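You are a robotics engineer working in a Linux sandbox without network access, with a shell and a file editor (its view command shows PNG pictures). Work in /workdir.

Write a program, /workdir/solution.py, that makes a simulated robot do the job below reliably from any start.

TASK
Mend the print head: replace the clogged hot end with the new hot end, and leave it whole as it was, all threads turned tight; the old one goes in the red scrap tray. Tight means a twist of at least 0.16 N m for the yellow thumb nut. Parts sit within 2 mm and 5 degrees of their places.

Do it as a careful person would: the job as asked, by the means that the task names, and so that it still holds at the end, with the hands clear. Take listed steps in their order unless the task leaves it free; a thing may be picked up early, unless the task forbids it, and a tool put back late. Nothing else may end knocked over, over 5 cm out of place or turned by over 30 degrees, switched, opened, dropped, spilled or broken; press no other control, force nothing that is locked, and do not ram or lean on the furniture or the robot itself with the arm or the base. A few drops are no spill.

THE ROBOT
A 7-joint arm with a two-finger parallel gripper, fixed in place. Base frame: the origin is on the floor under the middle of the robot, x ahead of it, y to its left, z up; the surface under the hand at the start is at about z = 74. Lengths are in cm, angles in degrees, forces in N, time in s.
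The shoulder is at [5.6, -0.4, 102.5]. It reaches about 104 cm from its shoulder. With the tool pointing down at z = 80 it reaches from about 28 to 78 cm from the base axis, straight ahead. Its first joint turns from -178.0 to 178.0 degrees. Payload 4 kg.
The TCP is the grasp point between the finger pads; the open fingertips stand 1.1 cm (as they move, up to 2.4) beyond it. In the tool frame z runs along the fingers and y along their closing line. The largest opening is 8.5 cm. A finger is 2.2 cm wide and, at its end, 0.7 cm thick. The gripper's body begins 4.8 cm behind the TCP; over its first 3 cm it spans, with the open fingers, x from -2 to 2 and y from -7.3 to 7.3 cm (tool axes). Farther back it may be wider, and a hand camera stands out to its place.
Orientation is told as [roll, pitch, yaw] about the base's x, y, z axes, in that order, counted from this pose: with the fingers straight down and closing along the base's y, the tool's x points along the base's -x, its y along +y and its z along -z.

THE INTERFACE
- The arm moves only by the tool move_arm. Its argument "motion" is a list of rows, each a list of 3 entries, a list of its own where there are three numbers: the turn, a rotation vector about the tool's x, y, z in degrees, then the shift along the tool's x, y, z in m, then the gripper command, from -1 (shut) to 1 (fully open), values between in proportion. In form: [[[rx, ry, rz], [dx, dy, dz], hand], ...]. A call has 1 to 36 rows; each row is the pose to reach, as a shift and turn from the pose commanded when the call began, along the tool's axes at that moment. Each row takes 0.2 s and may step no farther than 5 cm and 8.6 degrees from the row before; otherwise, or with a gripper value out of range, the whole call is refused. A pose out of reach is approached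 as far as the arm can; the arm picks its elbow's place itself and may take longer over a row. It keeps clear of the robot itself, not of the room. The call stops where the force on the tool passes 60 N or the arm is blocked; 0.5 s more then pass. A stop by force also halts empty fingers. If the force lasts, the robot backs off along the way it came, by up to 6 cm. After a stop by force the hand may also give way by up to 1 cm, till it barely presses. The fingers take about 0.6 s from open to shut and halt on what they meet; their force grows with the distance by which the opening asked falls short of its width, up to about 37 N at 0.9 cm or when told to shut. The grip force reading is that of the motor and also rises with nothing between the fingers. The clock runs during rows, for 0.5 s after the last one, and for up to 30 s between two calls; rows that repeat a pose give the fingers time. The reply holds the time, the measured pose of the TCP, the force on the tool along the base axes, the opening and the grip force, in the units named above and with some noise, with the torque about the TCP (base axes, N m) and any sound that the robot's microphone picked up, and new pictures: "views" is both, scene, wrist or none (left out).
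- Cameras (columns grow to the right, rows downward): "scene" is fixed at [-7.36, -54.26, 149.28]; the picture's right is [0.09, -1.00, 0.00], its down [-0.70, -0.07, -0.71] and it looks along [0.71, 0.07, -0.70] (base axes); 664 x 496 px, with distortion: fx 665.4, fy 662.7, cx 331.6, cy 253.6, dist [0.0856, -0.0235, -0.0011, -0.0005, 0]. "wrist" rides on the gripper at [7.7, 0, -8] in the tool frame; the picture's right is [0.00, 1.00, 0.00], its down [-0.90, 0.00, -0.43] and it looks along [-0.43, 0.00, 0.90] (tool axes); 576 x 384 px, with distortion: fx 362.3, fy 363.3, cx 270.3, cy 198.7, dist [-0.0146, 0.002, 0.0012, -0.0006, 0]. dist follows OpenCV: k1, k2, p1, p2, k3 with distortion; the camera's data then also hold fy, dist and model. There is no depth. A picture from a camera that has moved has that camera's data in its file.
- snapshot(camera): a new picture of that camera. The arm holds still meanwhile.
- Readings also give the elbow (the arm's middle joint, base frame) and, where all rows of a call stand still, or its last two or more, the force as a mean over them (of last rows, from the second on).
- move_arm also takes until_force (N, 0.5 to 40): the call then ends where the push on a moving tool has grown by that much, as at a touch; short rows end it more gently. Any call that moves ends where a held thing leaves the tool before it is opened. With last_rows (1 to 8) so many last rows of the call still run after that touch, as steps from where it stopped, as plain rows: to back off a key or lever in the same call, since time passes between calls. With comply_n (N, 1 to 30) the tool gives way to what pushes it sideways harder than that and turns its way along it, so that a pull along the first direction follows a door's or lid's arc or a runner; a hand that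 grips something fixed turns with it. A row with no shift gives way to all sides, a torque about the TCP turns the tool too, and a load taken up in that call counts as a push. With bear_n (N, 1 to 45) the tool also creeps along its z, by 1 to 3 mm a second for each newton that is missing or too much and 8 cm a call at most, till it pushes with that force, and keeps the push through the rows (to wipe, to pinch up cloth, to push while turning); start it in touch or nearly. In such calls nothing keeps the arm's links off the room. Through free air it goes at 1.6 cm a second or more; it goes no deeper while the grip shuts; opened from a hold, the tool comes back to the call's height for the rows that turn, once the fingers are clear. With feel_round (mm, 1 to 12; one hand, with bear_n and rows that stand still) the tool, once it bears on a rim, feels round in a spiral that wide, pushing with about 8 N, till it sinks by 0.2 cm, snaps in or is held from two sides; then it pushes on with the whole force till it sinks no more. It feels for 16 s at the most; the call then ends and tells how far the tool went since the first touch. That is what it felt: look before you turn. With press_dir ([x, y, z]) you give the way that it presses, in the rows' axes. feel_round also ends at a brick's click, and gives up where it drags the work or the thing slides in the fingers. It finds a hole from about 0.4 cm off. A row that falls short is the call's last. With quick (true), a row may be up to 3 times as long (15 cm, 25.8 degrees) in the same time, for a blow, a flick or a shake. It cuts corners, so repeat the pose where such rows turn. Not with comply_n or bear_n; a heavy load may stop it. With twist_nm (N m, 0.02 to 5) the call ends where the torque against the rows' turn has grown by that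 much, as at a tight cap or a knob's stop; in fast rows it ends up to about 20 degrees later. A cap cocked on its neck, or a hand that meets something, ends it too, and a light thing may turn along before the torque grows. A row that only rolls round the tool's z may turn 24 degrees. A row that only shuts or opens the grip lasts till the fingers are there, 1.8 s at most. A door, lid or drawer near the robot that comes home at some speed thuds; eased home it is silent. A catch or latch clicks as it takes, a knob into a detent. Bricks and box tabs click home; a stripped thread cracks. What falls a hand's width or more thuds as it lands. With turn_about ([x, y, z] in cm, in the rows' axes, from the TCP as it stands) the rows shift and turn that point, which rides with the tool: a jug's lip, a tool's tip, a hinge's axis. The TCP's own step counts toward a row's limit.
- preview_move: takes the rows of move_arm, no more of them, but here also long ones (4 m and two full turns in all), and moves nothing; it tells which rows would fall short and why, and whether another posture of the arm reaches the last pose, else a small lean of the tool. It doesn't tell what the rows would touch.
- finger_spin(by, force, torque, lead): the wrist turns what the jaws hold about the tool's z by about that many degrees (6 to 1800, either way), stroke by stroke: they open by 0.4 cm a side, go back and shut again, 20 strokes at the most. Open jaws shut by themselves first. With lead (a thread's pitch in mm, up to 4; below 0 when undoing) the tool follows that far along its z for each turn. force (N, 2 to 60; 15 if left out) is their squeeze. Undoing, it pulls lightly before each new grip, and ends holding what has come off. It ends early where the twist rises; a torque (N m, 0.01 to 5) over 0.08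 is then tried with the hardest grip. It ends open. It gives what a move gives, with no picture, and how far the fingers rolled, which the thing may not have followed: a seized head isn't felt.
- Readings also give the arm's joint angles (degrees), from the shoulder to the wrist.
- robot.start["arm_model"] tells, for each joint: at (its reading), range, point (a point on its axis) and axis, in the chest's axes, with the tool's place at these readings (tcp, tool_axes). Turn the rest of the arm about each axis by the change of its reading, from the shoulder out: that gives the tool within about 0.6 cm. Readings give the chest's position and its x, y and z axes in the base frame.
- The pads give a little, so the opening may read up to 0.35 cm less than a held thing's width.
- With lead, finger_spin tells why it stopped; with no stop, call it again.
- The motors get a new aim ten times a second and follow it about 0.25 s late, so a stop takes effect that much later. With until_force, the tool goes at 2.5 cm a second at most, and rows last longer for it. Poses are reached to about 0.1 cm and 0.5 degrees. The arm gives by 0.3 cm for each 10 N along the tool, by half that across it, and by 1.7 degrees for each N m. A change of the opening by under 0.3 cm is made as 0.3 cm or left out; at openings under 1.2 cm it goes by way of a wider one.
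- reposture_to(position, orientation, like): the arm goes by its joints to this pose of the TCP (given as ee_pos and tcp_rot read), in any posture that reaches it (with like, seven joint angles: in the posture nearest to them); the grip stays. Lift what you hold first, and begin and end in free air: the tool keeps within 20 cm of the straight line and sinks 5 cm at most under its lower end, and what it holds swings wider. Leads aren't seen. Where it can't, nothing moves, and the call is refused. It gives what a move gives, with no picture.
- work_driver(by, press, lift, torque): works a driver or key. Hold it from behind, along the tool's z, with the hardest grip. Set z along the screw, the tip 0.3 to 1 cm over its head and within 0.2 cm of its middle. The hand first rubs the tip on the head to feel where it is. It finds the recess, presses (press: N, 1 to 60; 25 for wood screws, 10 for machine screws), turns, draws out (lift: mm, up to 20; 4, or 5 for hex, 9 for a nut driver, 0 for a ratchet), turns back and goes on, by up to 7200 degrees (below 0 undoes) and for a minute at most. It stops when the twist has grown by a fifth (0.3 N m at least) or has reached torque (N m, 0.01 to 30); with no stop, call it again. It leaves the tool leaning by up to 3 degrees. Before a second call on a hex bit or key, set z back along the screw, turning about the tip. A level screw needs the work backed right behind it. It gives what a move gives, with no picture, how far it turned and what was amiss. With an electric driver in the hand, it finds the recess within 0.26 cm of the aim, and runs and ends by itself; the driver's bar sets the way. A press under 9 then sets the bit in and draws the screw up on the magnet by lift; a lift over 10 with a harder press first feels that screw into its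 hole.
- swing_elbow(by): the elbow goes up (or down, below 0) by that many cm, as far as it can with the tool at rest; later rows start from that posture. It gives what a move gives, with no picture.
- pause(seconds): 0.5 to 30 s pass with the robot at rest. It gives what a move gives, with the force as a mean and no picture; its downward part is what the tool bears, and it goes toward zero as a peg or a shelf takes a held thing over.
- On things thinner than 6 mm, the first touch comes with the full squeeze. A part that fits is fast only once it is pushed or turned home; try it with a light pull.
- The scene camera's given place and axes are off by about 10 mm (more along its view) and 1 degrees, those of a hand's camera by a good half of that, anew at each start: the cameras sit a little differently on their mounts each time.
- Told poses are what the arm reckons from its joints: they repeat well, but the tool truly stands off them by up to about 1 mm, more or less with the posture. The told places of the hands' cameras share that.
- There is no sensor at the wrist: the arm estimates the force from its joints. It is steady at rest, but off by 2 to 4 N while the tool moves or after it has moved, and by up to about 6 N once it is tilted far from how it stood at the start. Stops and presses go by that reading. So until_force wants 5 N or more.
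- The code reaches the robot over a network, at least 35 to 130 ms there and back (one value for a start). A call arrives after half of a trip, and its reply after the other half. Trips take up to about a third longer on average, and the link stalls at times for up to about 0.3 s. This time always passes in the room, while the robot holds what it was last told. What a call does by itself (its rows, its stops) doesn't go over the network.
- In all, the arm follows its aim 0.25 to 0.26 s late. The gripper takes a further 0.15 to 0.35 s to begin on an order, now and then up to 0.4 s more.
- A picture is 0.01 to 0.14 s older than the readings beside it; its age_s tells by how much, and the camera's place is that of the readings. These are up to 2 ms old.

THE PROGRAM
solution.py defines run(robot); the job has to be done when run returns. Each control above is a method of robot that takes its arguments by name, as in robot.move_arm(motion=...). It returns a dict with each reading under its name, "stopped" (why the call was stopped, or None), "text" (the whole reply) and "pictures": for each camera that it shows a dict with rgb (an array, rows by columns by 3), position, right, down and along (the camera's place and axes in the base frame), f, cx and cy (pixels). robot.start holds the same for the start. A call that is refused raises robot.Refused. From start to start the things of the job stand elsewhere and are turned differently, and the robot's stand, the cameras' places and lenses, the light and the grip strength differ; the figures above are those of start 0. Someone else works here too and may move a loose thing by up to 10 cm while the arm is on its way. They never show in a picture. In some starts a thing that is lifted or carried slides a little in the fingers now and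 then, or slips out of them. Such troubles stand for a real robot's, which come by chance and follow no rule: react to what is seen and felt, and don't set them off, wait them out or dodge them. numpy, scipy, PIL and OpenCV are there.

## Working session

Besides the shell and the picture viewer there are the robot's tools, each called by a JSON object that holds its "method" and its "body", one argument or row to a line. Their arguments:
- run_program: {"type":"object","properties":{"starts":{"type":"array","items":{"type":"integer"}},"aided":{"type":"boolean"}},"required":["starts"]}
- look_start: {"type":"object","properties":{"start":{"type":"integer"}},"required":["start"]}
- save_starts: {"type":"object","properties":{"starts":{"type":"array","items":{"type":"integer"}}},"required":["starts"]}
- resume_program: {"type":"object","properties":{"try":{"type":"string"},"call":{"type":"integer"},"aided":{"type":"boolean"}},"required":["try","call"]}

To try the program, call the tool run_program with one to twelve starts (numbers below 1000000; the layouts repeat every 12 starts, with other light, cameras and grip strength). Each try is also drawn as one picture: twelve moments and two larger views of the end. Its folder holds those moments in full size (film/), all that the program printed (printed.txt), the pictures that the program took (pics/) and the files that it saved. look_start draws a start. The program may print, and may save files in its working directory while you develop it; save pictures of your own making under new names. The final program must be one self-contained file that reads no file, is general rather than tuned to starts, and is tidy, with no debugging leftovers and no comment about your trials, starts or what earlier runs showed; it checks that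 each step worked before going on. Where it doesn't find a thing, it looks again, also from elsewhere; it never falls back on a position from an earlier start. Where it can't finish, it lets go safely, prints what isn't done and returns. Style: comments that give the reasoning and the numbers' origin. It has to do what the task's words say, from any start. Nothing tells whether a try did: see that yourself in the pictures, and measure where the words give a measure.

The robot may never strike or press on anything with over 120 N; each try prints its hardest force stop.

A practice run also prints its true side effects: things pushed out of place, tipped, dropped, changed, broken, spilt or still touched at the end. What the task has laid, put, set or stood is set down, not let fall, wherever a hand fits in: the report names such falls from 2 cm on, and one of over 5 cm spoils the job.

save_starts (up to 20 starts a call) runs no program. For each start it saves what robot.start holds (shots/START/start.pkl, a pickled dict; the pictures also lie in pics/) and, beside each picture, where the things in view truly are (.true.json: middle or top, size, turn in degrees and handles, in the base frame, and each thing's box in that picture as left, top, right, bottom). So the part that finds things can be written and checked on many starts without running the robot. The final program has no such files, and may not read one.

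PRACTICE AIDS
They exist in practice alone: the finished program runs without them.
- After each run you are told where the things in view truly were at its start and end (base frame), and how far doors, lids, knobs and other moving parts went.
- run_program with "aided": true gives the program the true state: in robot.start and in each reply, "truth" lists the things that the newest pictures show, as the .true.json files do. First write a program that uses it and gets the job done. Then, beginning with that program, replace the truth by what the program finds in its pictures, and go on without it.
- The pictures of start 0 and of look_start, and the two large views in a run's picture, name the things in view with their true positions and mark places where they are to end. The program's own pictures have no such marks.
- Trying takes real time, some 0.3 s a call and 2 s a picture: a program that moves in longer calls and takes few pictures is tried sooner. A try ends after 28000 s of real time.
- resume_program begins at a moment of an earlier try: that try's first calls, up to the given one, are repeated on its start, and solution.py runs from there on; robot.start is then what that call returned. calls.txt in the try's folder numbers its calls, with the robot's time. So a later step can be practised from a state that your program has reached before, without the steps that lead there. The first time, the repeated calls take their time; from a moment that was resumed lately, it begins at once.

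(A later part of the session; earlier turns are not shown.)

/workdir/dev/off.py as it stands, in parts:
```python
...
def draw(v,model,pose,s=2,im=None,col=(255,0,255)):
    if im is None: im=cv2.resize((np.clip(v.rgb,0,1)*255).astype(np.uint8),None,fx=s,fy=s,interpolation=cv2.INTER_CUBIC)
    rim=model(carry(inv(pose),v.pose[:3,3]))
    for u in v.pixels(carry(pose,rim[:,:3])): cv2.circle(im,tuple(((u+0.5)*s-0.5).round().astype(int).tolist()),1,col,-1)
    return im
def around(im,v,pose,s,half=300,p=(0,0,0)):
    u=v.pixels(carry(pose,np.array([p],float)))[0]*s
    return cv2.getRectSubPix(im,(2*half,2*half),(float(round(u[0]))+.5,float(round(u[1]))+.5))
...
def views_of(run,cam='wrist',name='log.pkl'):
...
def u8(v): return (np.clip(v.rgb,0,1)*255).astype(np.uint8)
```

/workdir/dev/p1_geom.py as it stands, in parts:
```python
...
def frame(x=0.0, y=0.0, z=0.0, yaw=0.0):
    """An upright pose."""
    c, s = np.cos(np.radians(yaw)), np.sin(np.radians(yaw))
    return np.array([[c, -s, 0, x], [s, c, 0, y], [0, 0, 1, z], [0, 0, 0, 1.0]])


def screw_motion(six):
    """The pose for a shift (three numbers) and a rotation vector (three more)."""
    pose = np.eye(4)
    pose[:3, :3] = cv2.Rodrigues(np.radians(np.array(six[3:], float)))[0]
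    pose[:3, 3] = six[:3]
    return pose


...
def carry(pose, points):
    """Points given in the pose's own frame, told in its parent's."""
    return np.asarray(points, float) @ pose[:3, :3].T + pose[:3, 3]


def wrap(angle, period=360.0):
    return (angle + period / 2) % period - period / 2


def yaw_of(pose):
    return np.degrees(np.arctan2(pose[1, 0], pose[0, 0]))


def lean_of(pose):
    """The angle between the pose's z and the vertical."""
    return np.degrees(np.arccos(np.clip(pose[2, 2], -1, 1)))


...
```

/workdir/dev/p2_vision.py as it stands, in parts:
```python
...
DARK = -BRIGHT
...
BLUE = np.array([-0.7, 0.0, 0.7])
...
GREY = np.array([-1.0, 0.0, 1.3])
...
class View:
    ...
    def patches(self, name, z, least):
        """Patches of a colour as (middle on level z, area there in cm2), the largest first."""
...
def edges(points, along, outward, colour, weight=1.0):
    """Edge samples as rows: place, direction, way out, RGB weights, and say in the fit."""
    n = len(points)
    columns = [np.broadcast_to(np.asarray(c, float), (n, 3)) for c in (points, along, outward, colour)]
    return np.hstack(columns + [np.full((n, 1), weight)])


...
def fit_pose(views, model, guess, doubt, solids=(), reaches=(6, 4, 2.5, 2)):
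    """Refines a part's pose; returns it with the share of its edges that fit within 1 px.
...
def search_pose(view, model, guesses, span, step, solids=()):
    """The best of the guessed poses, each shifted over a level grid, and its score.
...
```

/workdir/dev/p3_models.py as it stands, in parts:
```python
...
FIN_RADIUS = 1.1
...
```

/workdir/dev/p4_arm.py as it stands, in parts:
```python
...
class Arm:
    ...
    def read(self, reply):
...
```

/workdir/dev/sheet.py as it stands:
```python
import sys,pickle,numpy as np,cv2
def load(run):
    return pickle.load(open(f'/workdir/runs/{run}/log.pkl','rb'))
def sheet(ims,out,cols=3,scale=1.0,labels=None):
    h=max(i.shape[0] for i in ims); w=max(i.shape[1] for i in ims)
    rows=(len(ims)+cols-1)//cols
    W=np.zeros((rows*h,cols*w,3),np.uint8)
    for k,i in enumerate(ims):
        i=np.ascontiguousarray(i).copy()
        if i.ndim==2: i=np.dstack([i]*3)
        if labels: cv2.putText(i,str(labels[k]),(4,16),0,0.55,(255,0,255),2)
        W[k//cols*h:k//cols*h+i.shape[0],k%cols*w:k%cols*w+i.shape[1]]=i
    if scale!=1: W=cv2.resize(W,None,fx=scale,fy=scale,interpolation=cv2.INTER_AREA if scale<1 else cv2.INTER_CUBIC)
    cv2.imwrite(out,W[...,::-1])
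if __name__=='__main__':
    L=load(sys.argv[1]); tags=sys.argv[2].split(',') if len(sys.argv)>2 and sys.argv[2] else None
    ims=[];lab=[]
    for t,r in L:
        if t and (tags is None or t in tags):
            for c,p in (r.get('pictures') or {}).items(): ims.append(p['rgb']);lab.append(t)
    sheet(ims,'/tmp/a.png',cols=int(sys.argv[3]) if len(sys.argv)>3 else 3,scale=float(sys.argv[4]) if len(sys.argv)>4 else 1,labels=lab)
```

```bash
cd /workdir && cat dev/p5_find.py dev/p6_job.py dev/hooks.py dev/t_phase1.py dev/off.py; cat dev/p0* 2>/dev/null
```

```text
# --------------------------------------------------------------------------------------
# Finding things.
# --------------------------------------------------------------------------------------

USUAL_BENCH = 74.0  # from the robot's data; only the first glance rests on it


def glimpse_heads(view):
    """Where teal, yellow and orange lie close together, the likeliest place first.

    The card's drawings have the same colours, but are smaller or lack the orange.
    """
    level = USUAL_BENCH + GRILLE_TOP
    others = [view.patches(name, level, 0.3) for name in ("yellow", "orange")]
    ranked = []
    for middle, area in view.patches("teal", level, 4.0):
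        near = [sum(a for m, a in found if np.linalg.norm(m - middle) < 6.5) for found in others]
        ranked.append((min(area, 20.0) * min(near[0], 12.0) * min(near[1] + 0.5, 12.0), middle))
    return [middle for score, middle in sorted(ranked, key=lambda item: -item[0]) if score > 0]


def spot_head(view, outward):
    """The whole head's pose in a picture from above, with its x nearer to the bearing outward.

    The two nuts give the diagonal, and their known distance gives the depth.
    """
    level = USUAL_BENCH + GRILLE_TOP + 1.0
    eye = view.pose[:3, 3]
    nuts = [m for m, area in view.patches("yellow", level, 2.0) if area < 16]
    grilles = [m for m, _ in view.patches("teal", level, 5.0)]
    best, best_share = None, 0.6
    for a, b in ((a, b) for i, a in enumerate(nuts) for b in nuts[:i]):
        middle, span = (a + b) / 2, np.linalg.norm(a - b)
        if not 3.5 < span < 9 or not any(np.linalg.norm(m - middle) < span / 3 for m in grilles):
            continue
        yaw = outward + wrap(np.degrees(np.arctan2(a[1] - b[1], a[0] - b[0])) + 45 - outward, 180)
        scale = np.linalg.norm(np.subtract(*STUDS)) / span
        guesses = [frame(*(eye + (middle - eye) * scale * k - [0, 0, GRILLE_TOP + 1.0]), yaw + turn)
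                   for k in (0.96, 0.98, 1, 1.02, 1.04) for turn in (-4, -2, 0, 2, 4)]
        guess, _ = search_pose(view, whole_head_edges, guesses, 0.45, 0.09)
        pose, share = fit_pose([view], whole_head_edges, guess, [0.3, 0.3, 0.6, 1.5, 1.5, 2], reaches=(4, 3, 2))
        if share > best_share:
            best, best_share = pose, share
    return best


def solve_mount(sightings, mount, head):
    """The camera's place on the hand and the head's pose that agree with all sightings.

    A sighting is (hand in the base frame, camera in the head's frame). Also returns the
    largest disagreement left, in cm at the grille.
    """
    top = frame(z=GRILLE_TOP)

    def unpack(x):
        return mount @ screw_motion(x[:6]), head @ frame(*x[6:])

    def gaps(x):
        new_mount, new_head = unpack(x)
        return np.array([six_of(inv(new_head @ top) @ hand @ new_mount @ inv(camera) @ top)
                         for hand, camera in sightings])

    def residuals(x):
        # A sighting is good to 0.02 cm and 0.1 degrees; the told mount to 0.6 cm and 0.7 degrees.
        return np.r_[(gaps(x) / [0.02, 0.02, 0.02, 0.1, 0.1, 0.1]).ravel(), x[:3] / 0.6, x[3:6] / 0.7]

    x = least_squares(residuals, np.zeros(10), method="lm").x
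    return *unpack(x), np.linalg.norm(gaps(x)[:, :3], axis=1).max()


# --------------------------------------------------------------------------------------
# The job.
# --------------------------------------------------------------------------------------


class Repair:
    def __init__(self, robot):
        self.robot = robot
        self.arm = Arm(robot)
        self.head = None

    # ---- getting one's bearings ----

    def lookout(self, point, height=27.0):
        """A hand pose from which the camera looks nearly straight down on a point of the bench.

        The 20 degree lean undoes most of the camera's slant and keeps the hand back from the card.
        """
        pose = frame(*point[:2], point[2] + height, self.arm.bearing(point) + 180) @ frame(x=5)
        return self.arm.within_reach(self.arm.leaned(pose, 20))

    def find_head(self):
        """Takes a hint from the scene camera and makes sure of it from above."""
        arm = self.arm
        arm.grip(FULL_OPENING)
        high = max(arm.pose[2, 3], USUAL_BENCH + 32)  # the card's top is 27 cm over the bench
        hints = glimpse_heads(View(self.robot.start["pictures"]["scene"]))[:1]
        sweep = [carry(frame(*arm.shoulder, turn), [58, 0, 0]) for turn in (0, -35, -70, 35)]
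        for attempt in range(8):
            if not hints:
                if not sweep:
                    break
                hints = [sweep.pop(0)]
            point = np.r_[hints.pop(0)[:2], USUAL_BENCH]
            arm.unwind(self.lookout(point, high - USUAL_BENCH))
            view = arm.look()
            head = spot_head(view, arm.bearing(point))
            if head is not None:
                self.head = upright(head)
                return
            if attempt % 2 == 0:  # the arm has moved, so the scene camera may now see more
                hints = (glimpse_heads(arm.look_from_afar()) + glimpse_heads(view))[:1]
        raise Trouble("the print head wasn't found")

    def calibrate(self):
        """Finds the camera's true place on the hand, and with it the head's, to about 0.02 cm.

        Turns about the head fix the camera's offset from the tool's axis; shifts fix its twist.
        """
        arm = self.arm
        stations = [(-7, 0, 22, 180), (-1, 5, 16, 180), (-1, -5, 16, 180), (0, 0, 12.5, 180),
                    (0, 0, 12.5, 80), (0, 0, 12.5, 280)]
        told_mount, sightings = arm.mount, []
        for x, y, z, yaw in stations:
            arm.glide(arm.within_reach(self.head @ frame(x, y, z, yaw)))
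            view = arm.look()
            seen = spot_head(view, yaw_of(self.head))
            if seen is None:
                continue
            seen, _ = fit_pose([view], whole_head_edges, seen, [1, 1, 1, 5, 5, 5], reaches=(2, 2))
            sightings.append((view.hand, inv(seen) @ view.pose))
            arm.mount, self.head, gap = solve_mount(sightings, told_mount, self.head)
        if len(sightings) < 5 or gap > 0.12:
            raise Trouble("the hand's camera couldn't be calibrated on the head")

    def feel_height(self):
        """Touches a nut's top with shut fingers: pictures can't tell the camera's height on the hand."""
        arm = self.arm
        top = self.head @ frame(*STUDS[0], GRILLE_TOP + NUT_HEIGHT + tip_drop(0), 180)
        arm.glide(frame(z=2.5) @ top)
        arm.grip(0)
        level = self.lower_until_touch(frame(z=-2.5) @ top)
        if level is None:
            raise Trouble("the head isn't at the height at which it was seen")
        error = frame(z=level - top[2, 3])
        self.head = error @ self.head
        arm.mount = error @ arm.mount
        arm.rise(level + 2)

    def lower_until_touch(self, limit, stride=0.2):
        """Lowers the hand until something bears it; returns the TCP's height there, or None.

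        The force reading can trip on the arm's own friction, so a touch only counts where
        the hand then fails to follow another 0.25 cm (about 5 N).
        """
        arm = self.arm
        for _ in range(8):
            arrived = arm.move(limit, stride, until_force=8)
            before = arm.pose[2, 3]
            if arrived and before - limit[2, 3] < 0.15:
                return None
            arm.move(frame(z=before - 0.25 - arm.aim[2, 3]) @ arm.aim, 0.13)
            if arm.pose[2, 3] - arm.aim[2, 3] > 0.13:
                level = arm.pose[2, 3]
                arm.move(frame(z=level - arm.aim[2, 3]) @ arm.aim)
                return level
        return None


# ---- dev hooks ----
import pickle, time
LOG = []
class Spy:
    def __init__(s, robot): s._r = robot; s.start = robot.start; s.Refused = robot.Refused; s.n = 0; LOG.append(('start', {}, robot.start))
    def __getattr__(s, name):
        f = getattr(s._r, name)
        def call(**kw):
            r = f(**kw); s.n += 1
            import sys
            fr = sys._getframe(1); st = []
            while fr and fr.f_code.co_name != 'run': st.append(fr.f_code.co_name); fr = fr.f_back
            LOG.append(('/'.join(st[::-1]) + ':' + name, kw, r)); return r
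        return call
def dump(job, name='log.pkl'):
    pickle.dump(dict(log=LOG, mount=job.arm.mount, head=job.head), open(name, 'wb'))
np.set_printoptions(suppress=True, linewidth=200, precision=3)
def run(robot):
    robot = Spy(robot); job = Repair(robot); arm = job.arm
    try:
        m0 = arm.mount
        job.find_head(); print('head', six_of(job.head))
        job.calibrate(); print('head', six_of(job.head), 'mount', six_of(inv(m0) @ arm.mount), arm.mount[:3,3])
        job.feel_height(); print('head', six_of(job.head), arm.mount[:3,3])
        arm.grip(8.5)
        for x, y in ((0, 14), (0, -16)):
            arm.travel(job.lookout(carry(job.head, [x, y, 0])), 95); arm.look()
        T = [t for _,_,r in LOG for t in (r.get('truth') or []) if t['name'] == 'new hot end'][-1]
        c = T['centre']; print(T)
        arm.travel(job.lookout([c[0], c[1], 74], 14), 95); arm.look()
        arm.look_from_afar()
    except Trouble as e: print('TROUBLE', e)
    finally: dump(job)
import sys; sys.path.insert(0,'/workdir/dev')
from sheet import *
import os
np.set_printoptions(suppress=True,linewidth=200,precision=3)
exec(''.join(open('/workdir/dev/'+f).read() for f in sorted(os.listdir('/workdir/dev')) if f[0]=='p' and f[1].isdigit()))
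def draw(v,model,pose,s=2,im=None,col=(255,0,255)):
    if im is None: im=cv2.resize((np.clip(v.rgb,0,1)*255).astype(np.uint8),None,fx=s,fy=s,interpolation=cv2.INTER_CUBIC)
    rim=model(carry(inv(pose),v.pose[:3,3]))
    for u in v.pixels(carry(pose,rim[:,:3])): cv2.circle(im,tuple(((u+0.5)*s-0.5).round().astype(int).tolist()),1,col,-1)
    return im
def around(im,v,pose,s,half=300,p=(0,0,0)):
    u=v.pixels(carry(pose,np.array([p],float)))[0]*s
    return cv2.getRectSubPix(im,(2*half,2*half),(float(round(u[0]))+.5,float(round(u[1]))+.5))
def sfm(views,poses,mk,g,doubt,solids=lambda p:(),reaches=(6,4,2,2),gp=3.0):
    """fit geometry g and per-view poses"""
    g=np.array(g,float); n=len(g); poses=list(poses); doubt=np.array(doubt,float)
    for reach in reaches:
        M=[]
        for v,p in zip(views,poses):
            eye=carry(inv(p),v.pose[:3,3]); rim=mk(g)(eye)
            tagged=lambda e,rim=rim: np.c_[rim,np.arange(len(rim))]
            m=match_edges(v,tagged,p,reach,v.hidden|v.mask_of(solids(p)))
            J=[]
            for k in range(n):
                g2=g.copy(); g2[k]+=1e-5; r2=mk(g2)(eye)
                d=(r2[:,:3]-rim[:,:3])/1e-5 if len(r2)==len(rim) else 0*rim[:,:3]; d[abs(d)>50]=0
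                J.append(d[m[0][:,13].astype(int)])
            M.append((m,np.array(J)))
        def f(x):
            out=[]
            for i,(v,p,(m,J)) in enumerate(zip(views,poses,M)):
                rim=m[0].copy(); rim[:,:3]+=np.tensordot(x[:n],J,1)
                out.append(softened(misses(v,(rim,)+m[1:],p@screw_motion(x[n+6*i:n+6*i+6]*doubt)),reach/4))
            return np.concatenate(out+[x[:n]*gp,x[n:]*0.3])
        r=least_squares(f,np.zeros(n+6*len(views)),method='lm',max_nfev=3000); x=r.x
        g=g+x[:n]; poses=[p@screw_motion(x[n+6*i:n+6*i+6]*doubt) for i,p in enumerate(poses)]
    print('g',g,'med',np.median(abs(r.fun)),'n',len(r.fun))
    return g,poses
def hand_of(r):
    T=np.eye(4); T[:3,:3]=Rotation.from_euler('xyz',r['tcp_rot'],degrees=True).as_matrix(); T[:3,3]=r['ee_pos']; return T
def views_of(run,cam='wrist',name='log.pkl'):
    d=pickle.load(open(f'/workdir/runs/{run}/{name}','rb')); out=[]
    for n,(tag,kw,r) in enumerate(d['log']):
        p=(r.get('pictures') or {}).get(cam)
        if p is None: continue
        if cam=='wrist':
            h=hand_of(r); v=View(p,h@d['mount']); v.hand=h; v.hidden=v.mask_of([carry(h,b) for b in finger_boxes(r['gripper_width'])])
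        else: v=View(p)
        v.tag=tag; v.n=n; v.r=r; out.append(v)
    return out,d
def u8(v): return (np.clip(v.rgb,0,1)*255).astype(np.uint8)
```

```bash
cd /workdir && cat dev/sheet.py | head -40; python3 - <<'E'
exec(open('/workdir/dev/off.py').read())
ims=[];lab=[]
for s in range(12,24):
    V,d=views_of(f'010_start{s}')
    ims.append(u8(V[-1])); lab.append(str(s-12))
sheet(ims,'/tmp/a.png',3,1.0,lab)
print([v.tag for v in V])
for t in d['log'][0][2].get('truth') or []: print(t)
E
```

```text
import sys,pickle,numpy as np,cv2
def load(run):
    return pickle.load(open(f'/workdir/runs/{run}/log.pkl','rb'))
def sheet(ims,out,cols=3,scale=1.0,labels=None):
    h=max(i.shape[0] for i in ims); w=max(i.shape[1] for i in ims)
    rows=(len(ims)+cols-1)//cols
    W=np.zeros((rows*h,cols*w,3),np.uint8)
    for k,i in enumerate(ims):
        i=np.ascontiguousarray(i).copy()
        if i.ndim==2: i=np.dstack([i]*3)
        if labels: cv2.putText(i,str(labels[k]),(4,16),0,0.55,(255,0,255),2)
        W[k//cols*h:k//cols*h+i.shape[0],k%cols*w:k%cols*w+i.shape[1]]=i
    if scale!=1: W=cv2.resize(W,None,fx=scale,fy=scale,interpolation=cv2.INTER_AREA if scale<1 else cv2.INTER_CUBIC)
    cv2.imwrite(out,W[...,::-1])
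if __name__=='__main__':
    L=load(sys.argv[1]); tags=sys.argv[2].split(',') if len(sys.argv)>2 and sys.argv[2] else None
    ims=[];lab=[]
    for t,r in L:
        if t and (tags is None or t in tags):
            for c,p in (r.get('pictures') or {}).items(): ims.append(p['rgb']);lab.append(t)
    sheet(ims,'/tmp/a.png',cols=int(sys.argv[3]) if len(sys.argv)>3 else 3,scale=float(sys.argv[4]) if len(sys.argv)>4 else 1,labels=lab)
['start', 'find_head/look/send:move_arm', 'calibrate/look/send:move_arm', 'calibrate/look/send:move_arm', 'calibrate/look/send:move_arm', 'calibrate/look/send:move_arm', 'calibrate/look/send:move_arm', 'calibrate/look/send:move_arm', 'look/send:move_arm', 'look/send:move_arm', 'look/send:move_arm']
{'name': 'new hot end', 'centre': [63.1, -29.1, 75.1], 'size': [2.2, 6.6, 2.2], 'yaw': -155.0, 'tilt': 0, 'foot_top_z': [74.0, 76.2]}
{'name': 'orange fan shroud', 'centre': [69.0, -15.0, 77.5], 'size': [5.0, 5.0, 3.1], 'yaw': -90.0, 'tilt': 0, 'foot_top_z': [76.0, 79.1]}
{'name': 'black cooling fan', 'centre': [69.0, -15.0, 79.6], 'size': [5.0, 5.0, 1.0], 'yaw': -90.0, 'tilt': 0, 'foot_top_z': [79.1, 80.1]}
{'name': 'teal fan grille', 'centre': [69.0, -15.0, 80.5], 'size': [5.0, 5.0, 0.8], 'yaw': -90.0, 'tilt': 0, 'foot_top_z': [80.1, 80.9]}
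{'name': 'yellow thumb nut', 'centre': [67.0, -13.0, 81.6], 'size': [2.4, 2.4, 1.5], 'yaw': -90.0, 'tilt': 0, 'foot_top_z': [80.9, 82.4]}
{'name': 'yellow thumb nut', 'centre': [71.0, -17.0, 81.6], 'size': [2.4, 2.4, 1.5], 'yaw': -90.0, 'tilt': 0, 'foot_top_z': [80.9, 82.4]}
{'name': 'clogged hot end', 'centre': [68.7, -15.0, 77.5], 'size': [2.2, 6.6, 2.2], 'yaw': -90.0, 'tilt': 0, 'foot_top_z': [76.4, 78.6]}
{'name': 'red scrap tray', 'top': [73.0, 14.0, 74.4], 'size': [12.8, 9.8], 'yaw': -87.0}
{'name': 'red scrap tray', 'centre': [73.0, 14.0, 75.4], 'size': [14.0, 11.0, 2.8], 'yaw': -87.0, 'tilt': 0, 'foot_top_z': [74.0, 76.8]}
```

View /workdir/start0/pics/000_scene.png

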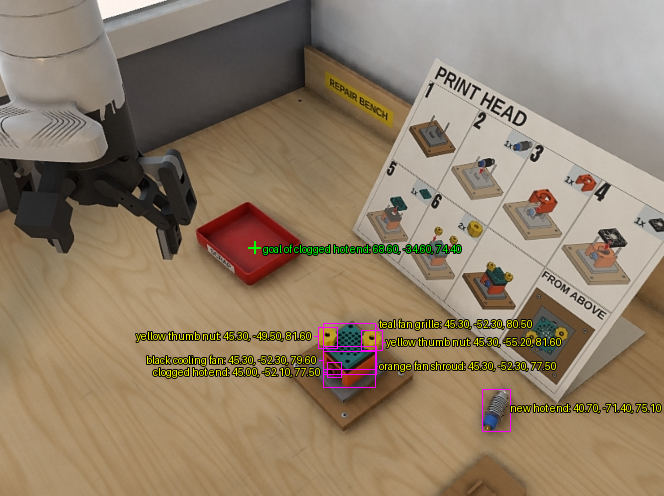

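View /tmp/a.png

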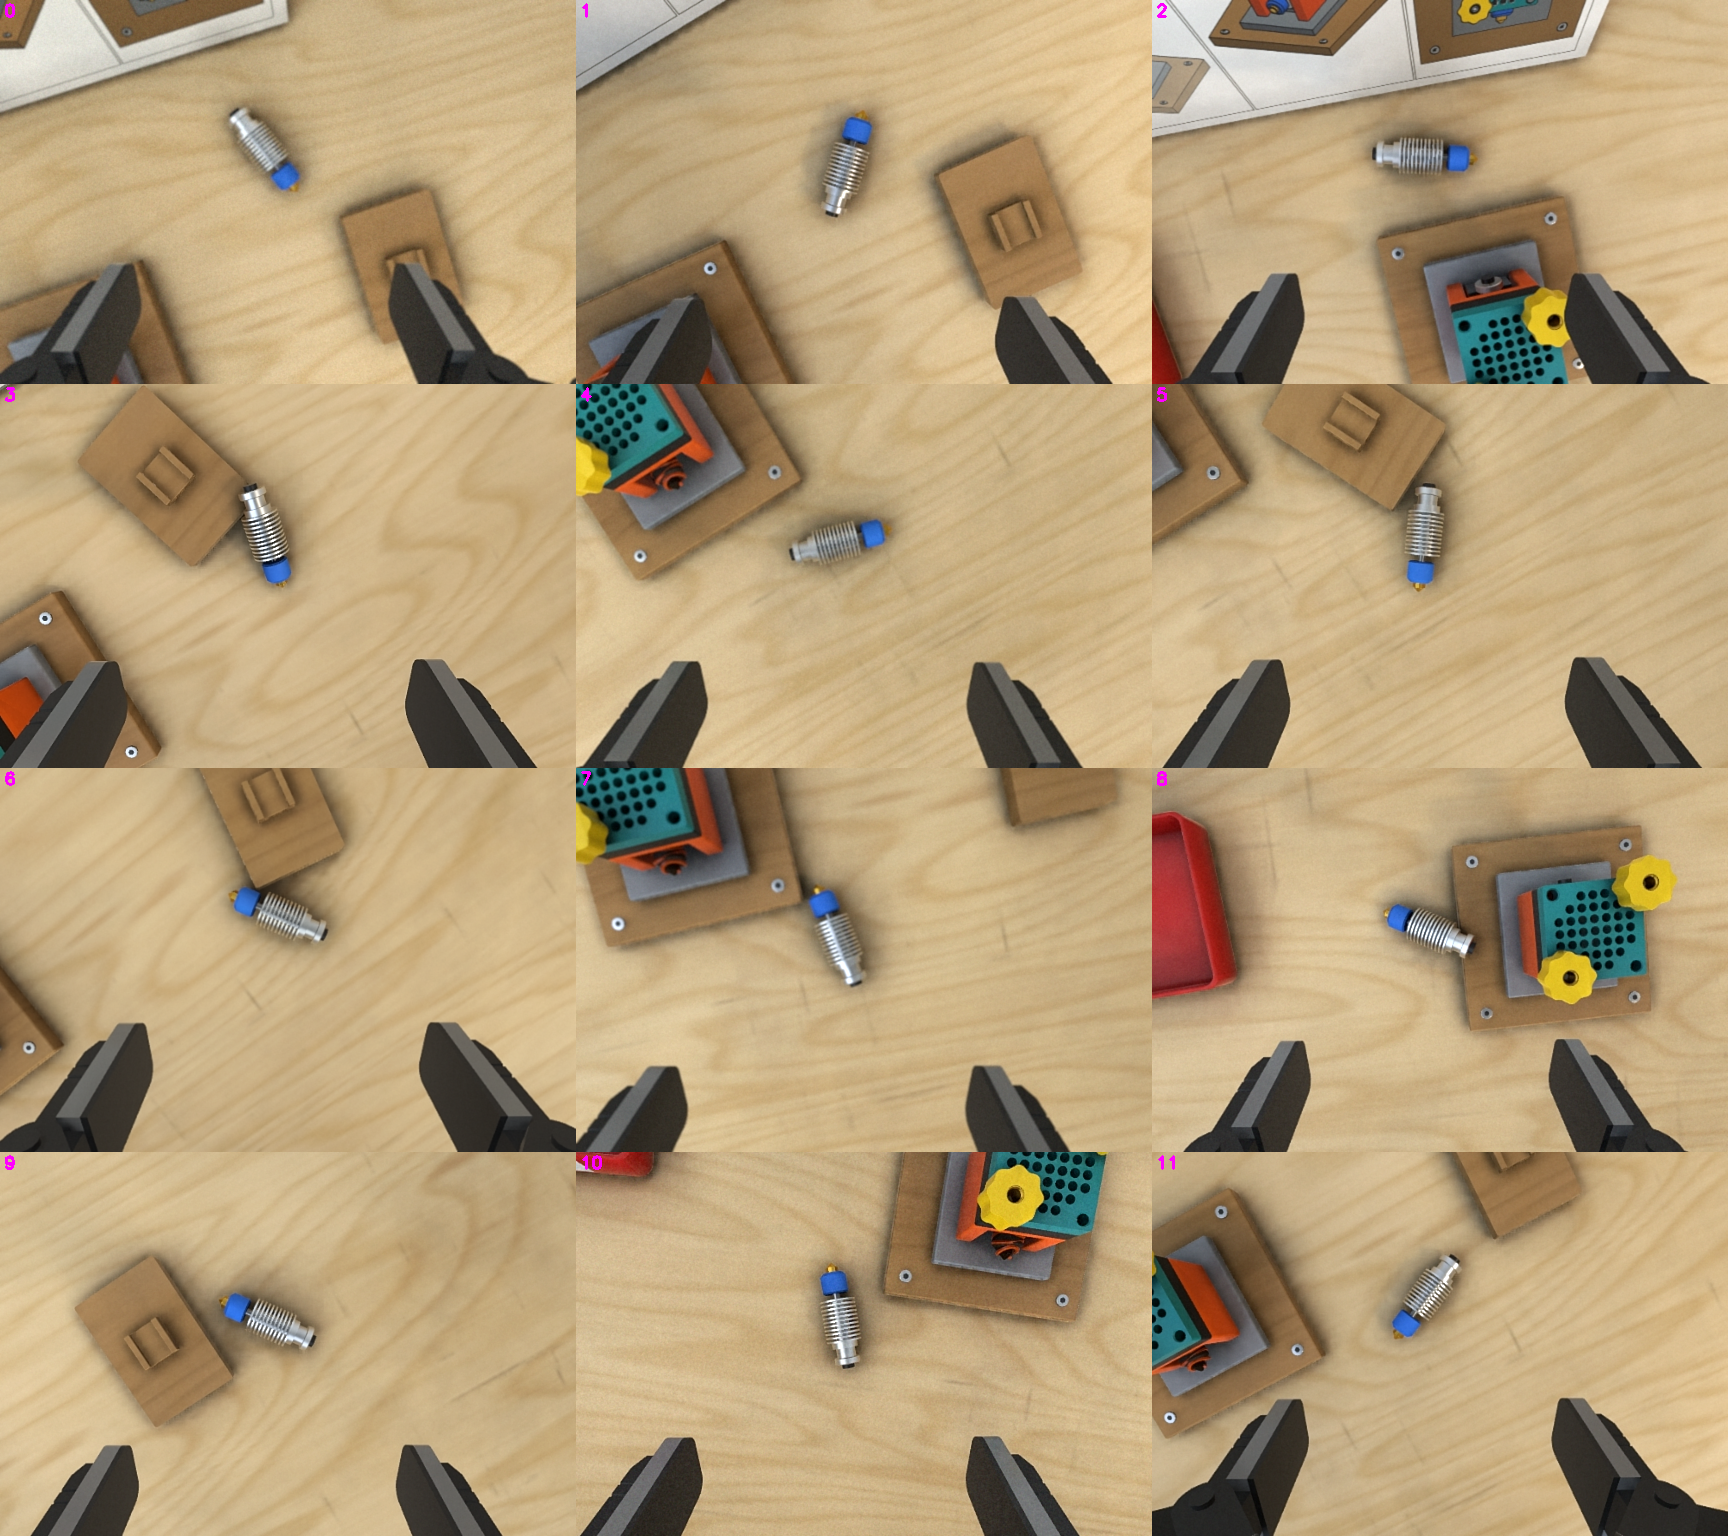

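```bash
cd /workdir && python3 - <<'E'
exec(open('/workdir/dev/off.py').read())
import glob
ims=[];lab=[]
for run in ('006_start7','007_start7','008_start7','009_start7'):
    L=load(run)
    print(run,[t for t,r in L if t and 'wrist' in (r.get('pictures') or {})])
L=load('009_start7')
for t,r in L:
    if t in ('old_grip','old_lift','tray','new189','new99') or (t or '').startswith('cr'):
        if 'wrist' in (r.get('pictures') or {}): ims.append(r['pictures']['wrist']['rgb']); lab.append(t)
sheet(ims,'/tmp/a.png',3,1.0,lab)
E
```

```text
006_start7 ['n0', 'n1', 'n2', 'up', 'up']
007_start7 ['nut on table', 'x', 'up']
008_start7 ['grille_before', 'grille_before90', 'grille_grip', 'grille_lift', 'grille_parked', 'fan_before', 'fan_before90', 'fan_grip', 'fan_lift', 'fan_parked', 'shroud_before', 'shroud_before90', 'shroud_grip', 'shroud_lift', 'shroud_parked', 'hot', 'hot90', 'hot_at']
009_start7 ['old_grip', 'old_lift', 'tray', 'tray2', 'cr180', 'cr135', 'cr90', 'cr45', 'crl90', 'crl180', 'new189', 'new99']
```

View /tmp/a.png

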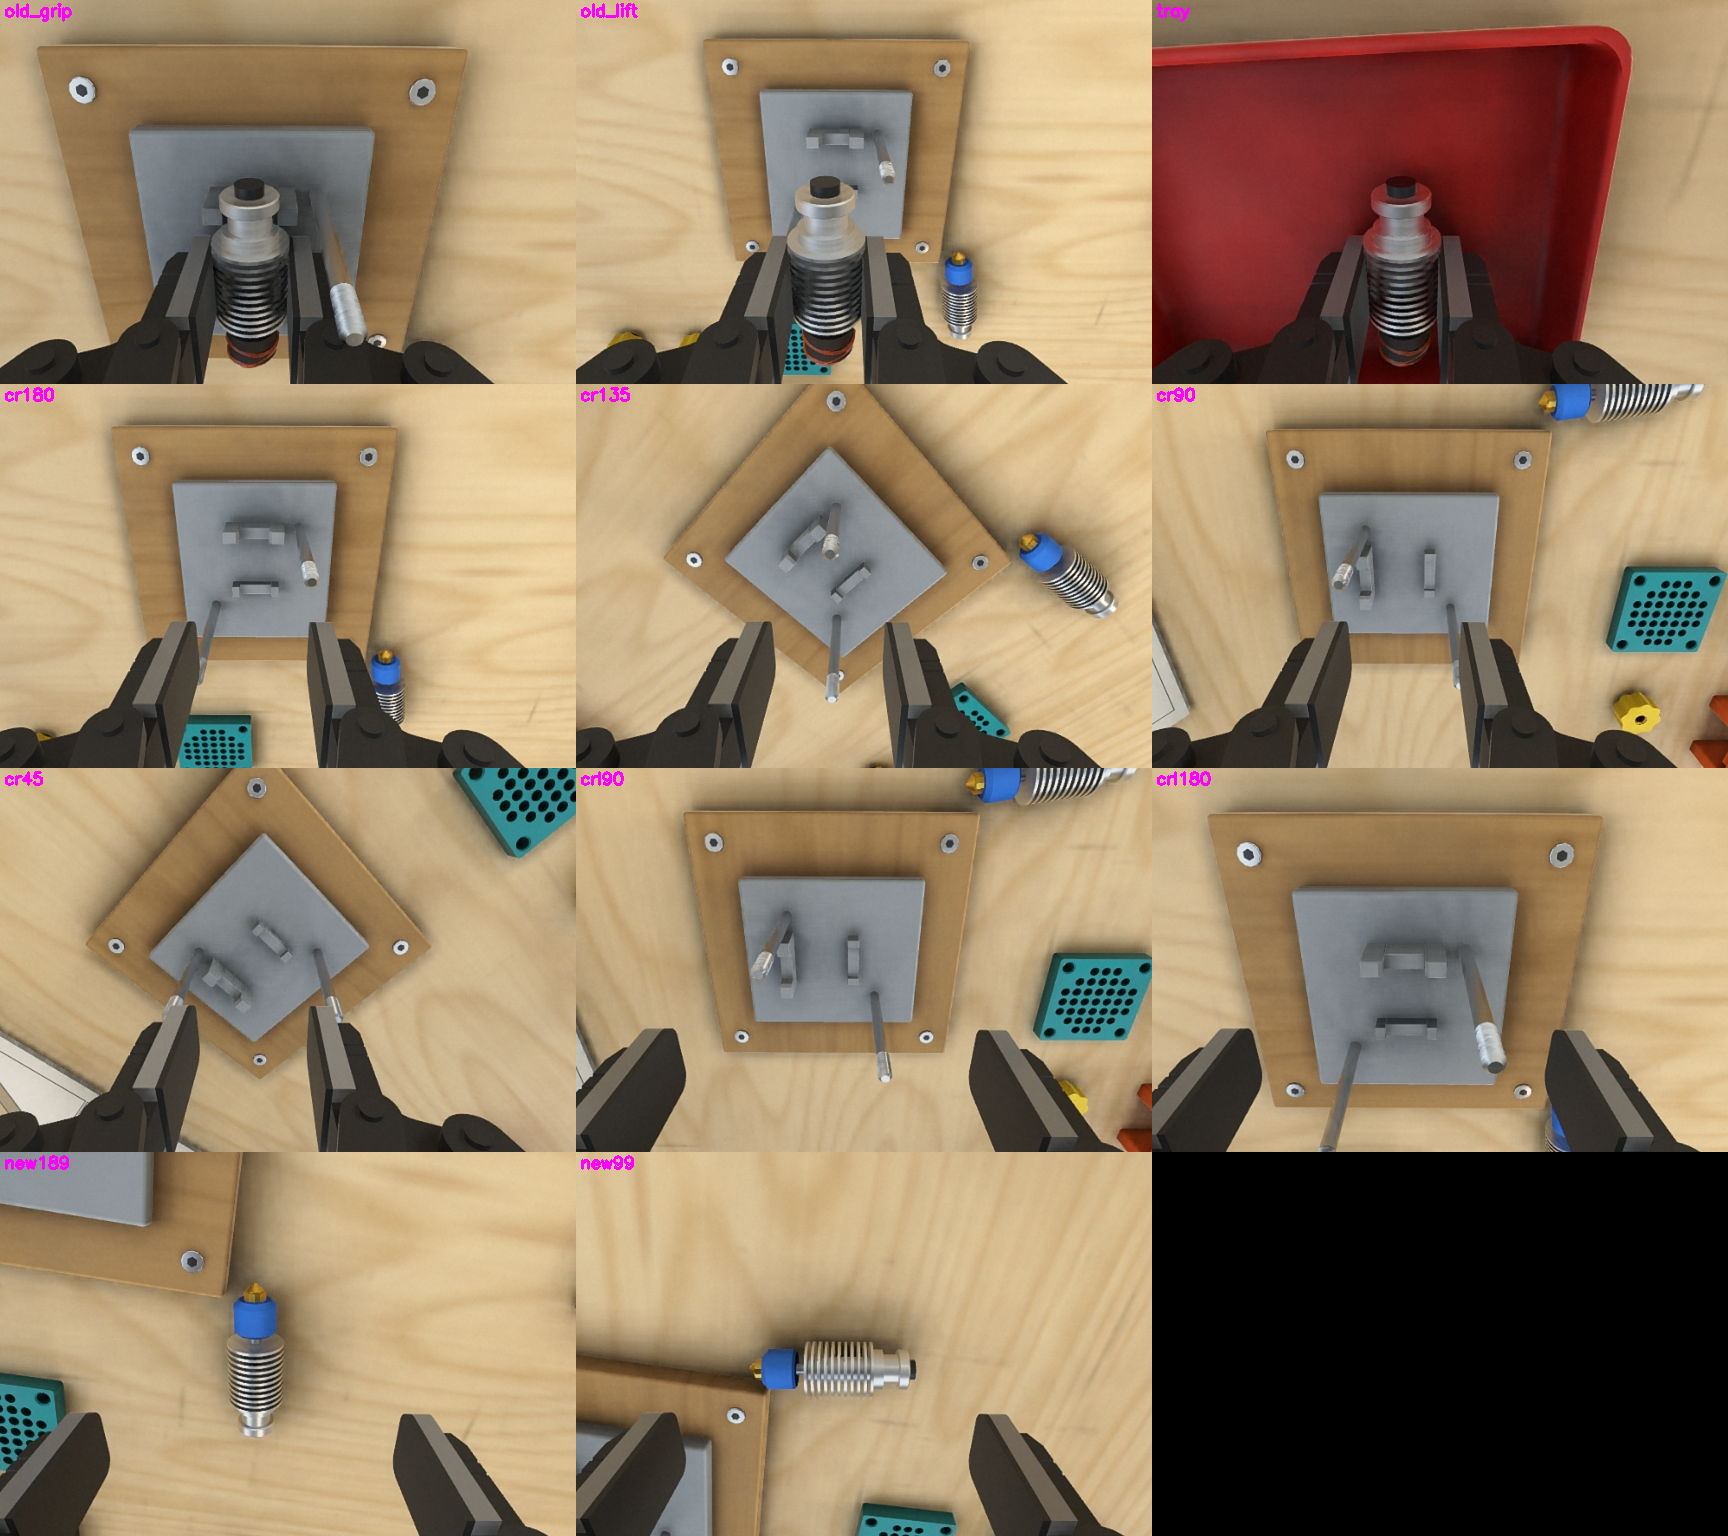

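```bash
cd /workdir && cat >> dev/p3_models.py <<'E'


# The hot end as cylinders along x: from, to, radius, and the colour that sets it off.
HOT_END = ((-3.13, -2.83, 0.52, None), (-2.83, -1.7, 0.8, BLUE), (-1.3, 1.3, FIN_RADIUS, GREY),
           (1.3, 1.7, 0.8, GREY), (1.7, 2.3, 0.6, GREY), (2.3, 2.7, 0.8, GREY), (2.7, 3.0, 0.4, DARK))


def hot_end_hits(points, sight):
    """Where lines from points along sight pass through the hot end: (before, behind) flags."""
    a = (sight[:, 1:] ** 2).sum(1)
    b = (points[:, 1:] * sight[:, 1:]).sum(1)
    before, behind = np.zeros((2, len(points)), bool)
    for x0, x1, radius, _ in HOT_END:
        root = np.sqrt(np.maximum(b * b - a * ((points[:, 1:] ** 2).sum(1) - radius ** 2), 0))
        ends = (np.array([[x0], [x1]]) - points[:, 0]) / (sight[:, 0] + 1e-9)
        enter, leave = np.maximum((-b - root) / a, ends.min(0)), np.minimum((-b + root) / a, ends.max(0))
        before |= (enter < leave) & (leave > 0)
        behind |= (enter < leave) & (enter < 0)
    return before, behind


def hot_end_edges(eye, sock=BLUE):
    """Its outline; the sock and the black collet also stand out against its own steel."""
    toward = np.arctan2(eye[2], eye[1])
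    rims = []
    for x0, x1, radius, colour in HOT_END[1:]:
        graze = np.arccos(min(radius / np.hypot(*eye[1:]), 1))
        parts, shade = [], sock if colour is BLUE else colour
        for side in (-1, 1):
            out = np.array([0, np.cos(toward + side * graze), np.sin(toward + side * graze)])
            x = np.linspace(x0 + 0.07, x1 - 0.07, int((x1 - x0) / 0.2) + 2)
            parts.append(edges(np.outer(x, [1, 0, 0]) + radius * out, [1, 0, 0], out, shade))
        for x, end in ((x0, -1), (x1, 1)):
            # A face that shows is outlined by its far half, a hidden one by its near half.
            half = np.linspace(-0.9, 0.9, 13)
            angle = toward + (np.pi + half * (np.pi - graze) if end * (eye[0] - x) > 0 else half * graze)
            out = np.c_[np.zeros(13), np.cos(angle), np.sin(angle)]
            if colour is BLUE and end < 0:  # the sock is chamfered toward the nozzle
                x, out = HOT_END[0][0], out * HOT_END[0][2] / radius
            parts.append(edges([x, 0, 0] + radius * out, np.cross([1, 0, 0], out), out + [end, 0, 0], shade))
        rim = np.vstack(parts)
        before, behind = hot_end_hits(rim[:, :3] + 0.04 * rim[:, 6:9], eye - rim[:, :3])
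        rims.append(rim[~before & ~(behind & (colour is GREY))])
    return np.vstack(rims)
E
cat > /tmp/t1.py <<'E'
exec(open('/workdir/dev/off.py').read())
import time
def tipped(p): return screw_motion([0,0,0,0,-p,0])
def spot_hot_end(view, bench):
    best,bs=None,0
    for m,a in view.patches('blue',bench+1.1,0.5)[:4]:
        if a>6: continue
        G=[frame(*m,yaw)@frame(x=2.4) for yaw in range(0,360,8)]
        g,s=search_pose(view,hot_end_edges,G,0.3,0.15)
        p,sh=fit_pose([view],hot_end_edges,g,[.3,.3,.1,0,3,5])
        print('   ',np.round(m,1),round(a,1),round(s,2),round(sh,2))
        if sh>bs: best,bs=p,sh
    return best,bs
ims=[];lab=[]
for s in range(12,24):
    V,d=views_of(f'010_start{s}')
    T=[t for _,_,r in d['log'] for t in (r.get('truth') or []) if t['name']=='new hot end'][-1]
    v=V[-1]; t0=time.time()
    p,sh=spot_hot_end(v,d['head'][2,3])
    print(s,carry(p,[-.3,0,0]),round(wrap(yaw_of(p)-90),1),round(lean_of(p),1),T['centre'],T['yaw'],T['tilt'],round(time.time()-t0,2))
    ims.append(around(draw(v,hot_end_edges,p,3),v,p,3,200)); lab.append(s)
sheet(ims,'/tmp/a.png',4,1.0,lab)
E
python3 /tmp/t1.py
```

```text
    [ 38.9 -70.6  75.1] 1.8 0.63 0.5
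12 [ 40.724 -71.435  75.163] -114.9 0.0 [40.7, -71.4, 75.1] -115.0 0 0.31
    [ 77.9 -31.6  75.1] 1.9 0.51 0.41
13 [ 76.479 -30.239  75.118] 45.6 0.9 [76.4, -30.3, 75.1] 49.0 0 0.2
    [ 45.2 -66.5  75.1] 1.9 0.63 0.59
14 [ 47.002 -65.552  75.128] -60.8 0.8 [47.0, -65.6, 75.1] -61.0 0 0.18
    [ 25.1 -72.9  75.1] 1.7 0.54 0.38
15 [ 26.219 -74.695  75.07 ] -147.0 1.2 [26.2, -74.7, 75.4] -144.0 19 0.21
    [ 57.7 -33.3  75.1] 1.8 0.57 0.43
16 [ 58.179 -31.321  75.145] -14.3 0.7 [58.2, -31.3, 75.1] 164.0 131 0.34
    [ 52.4 -27.6  75.1] 1.8 0.54 0.47
17 [ 53.979 -28.906  75.091] -129.9 0.8 [54.1, -28.8, 75.1] -127.0 0 0.26
    [ 18.4 -70.6  75.1] 1.9 0.54 0.36
18 [ 16.437 -70.215  75.075] 78.5 0.2 [16.4, -70.1, 75.1] 75.0 0 0.27
    [ 62.3 -12.4  75.1] 1.9 0.58 0.47
19 [ 60.311 -12.753  75.171] 98.5 0.7 [60.3, -12.8, 75.1] 99.0 0 0.29
    [70.9 -5.  75.1] 1.7 0.57 0.4
20 [69.943 -6.82  75.067] 150.9 0.0 [70.0, -6.7, 75.3] 154.0 18 0.28
    [ 69.3 -33.4  75.1] 1.9 0.63 0.49
21 [ 67.643 -34.618  75.135] 126.7 1.0 [67.6, -34.7, 75.1] 127.0 67 0.32
    [68.   9.3 75.1] 1.9 0.63 0.51
22 [66.09   8.611 75.08 ] 108.2 0.0 [66.0, 8.7, 75.1] 108.0 0 0.27
    [ 62.2 -27.1  75. ] 1.9 0.59 0.62
23 [ 63.089 -28.953  75.021] -154.4 0.7 [63.1, -29.1, 75.1] -155.0 0 0.28
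```

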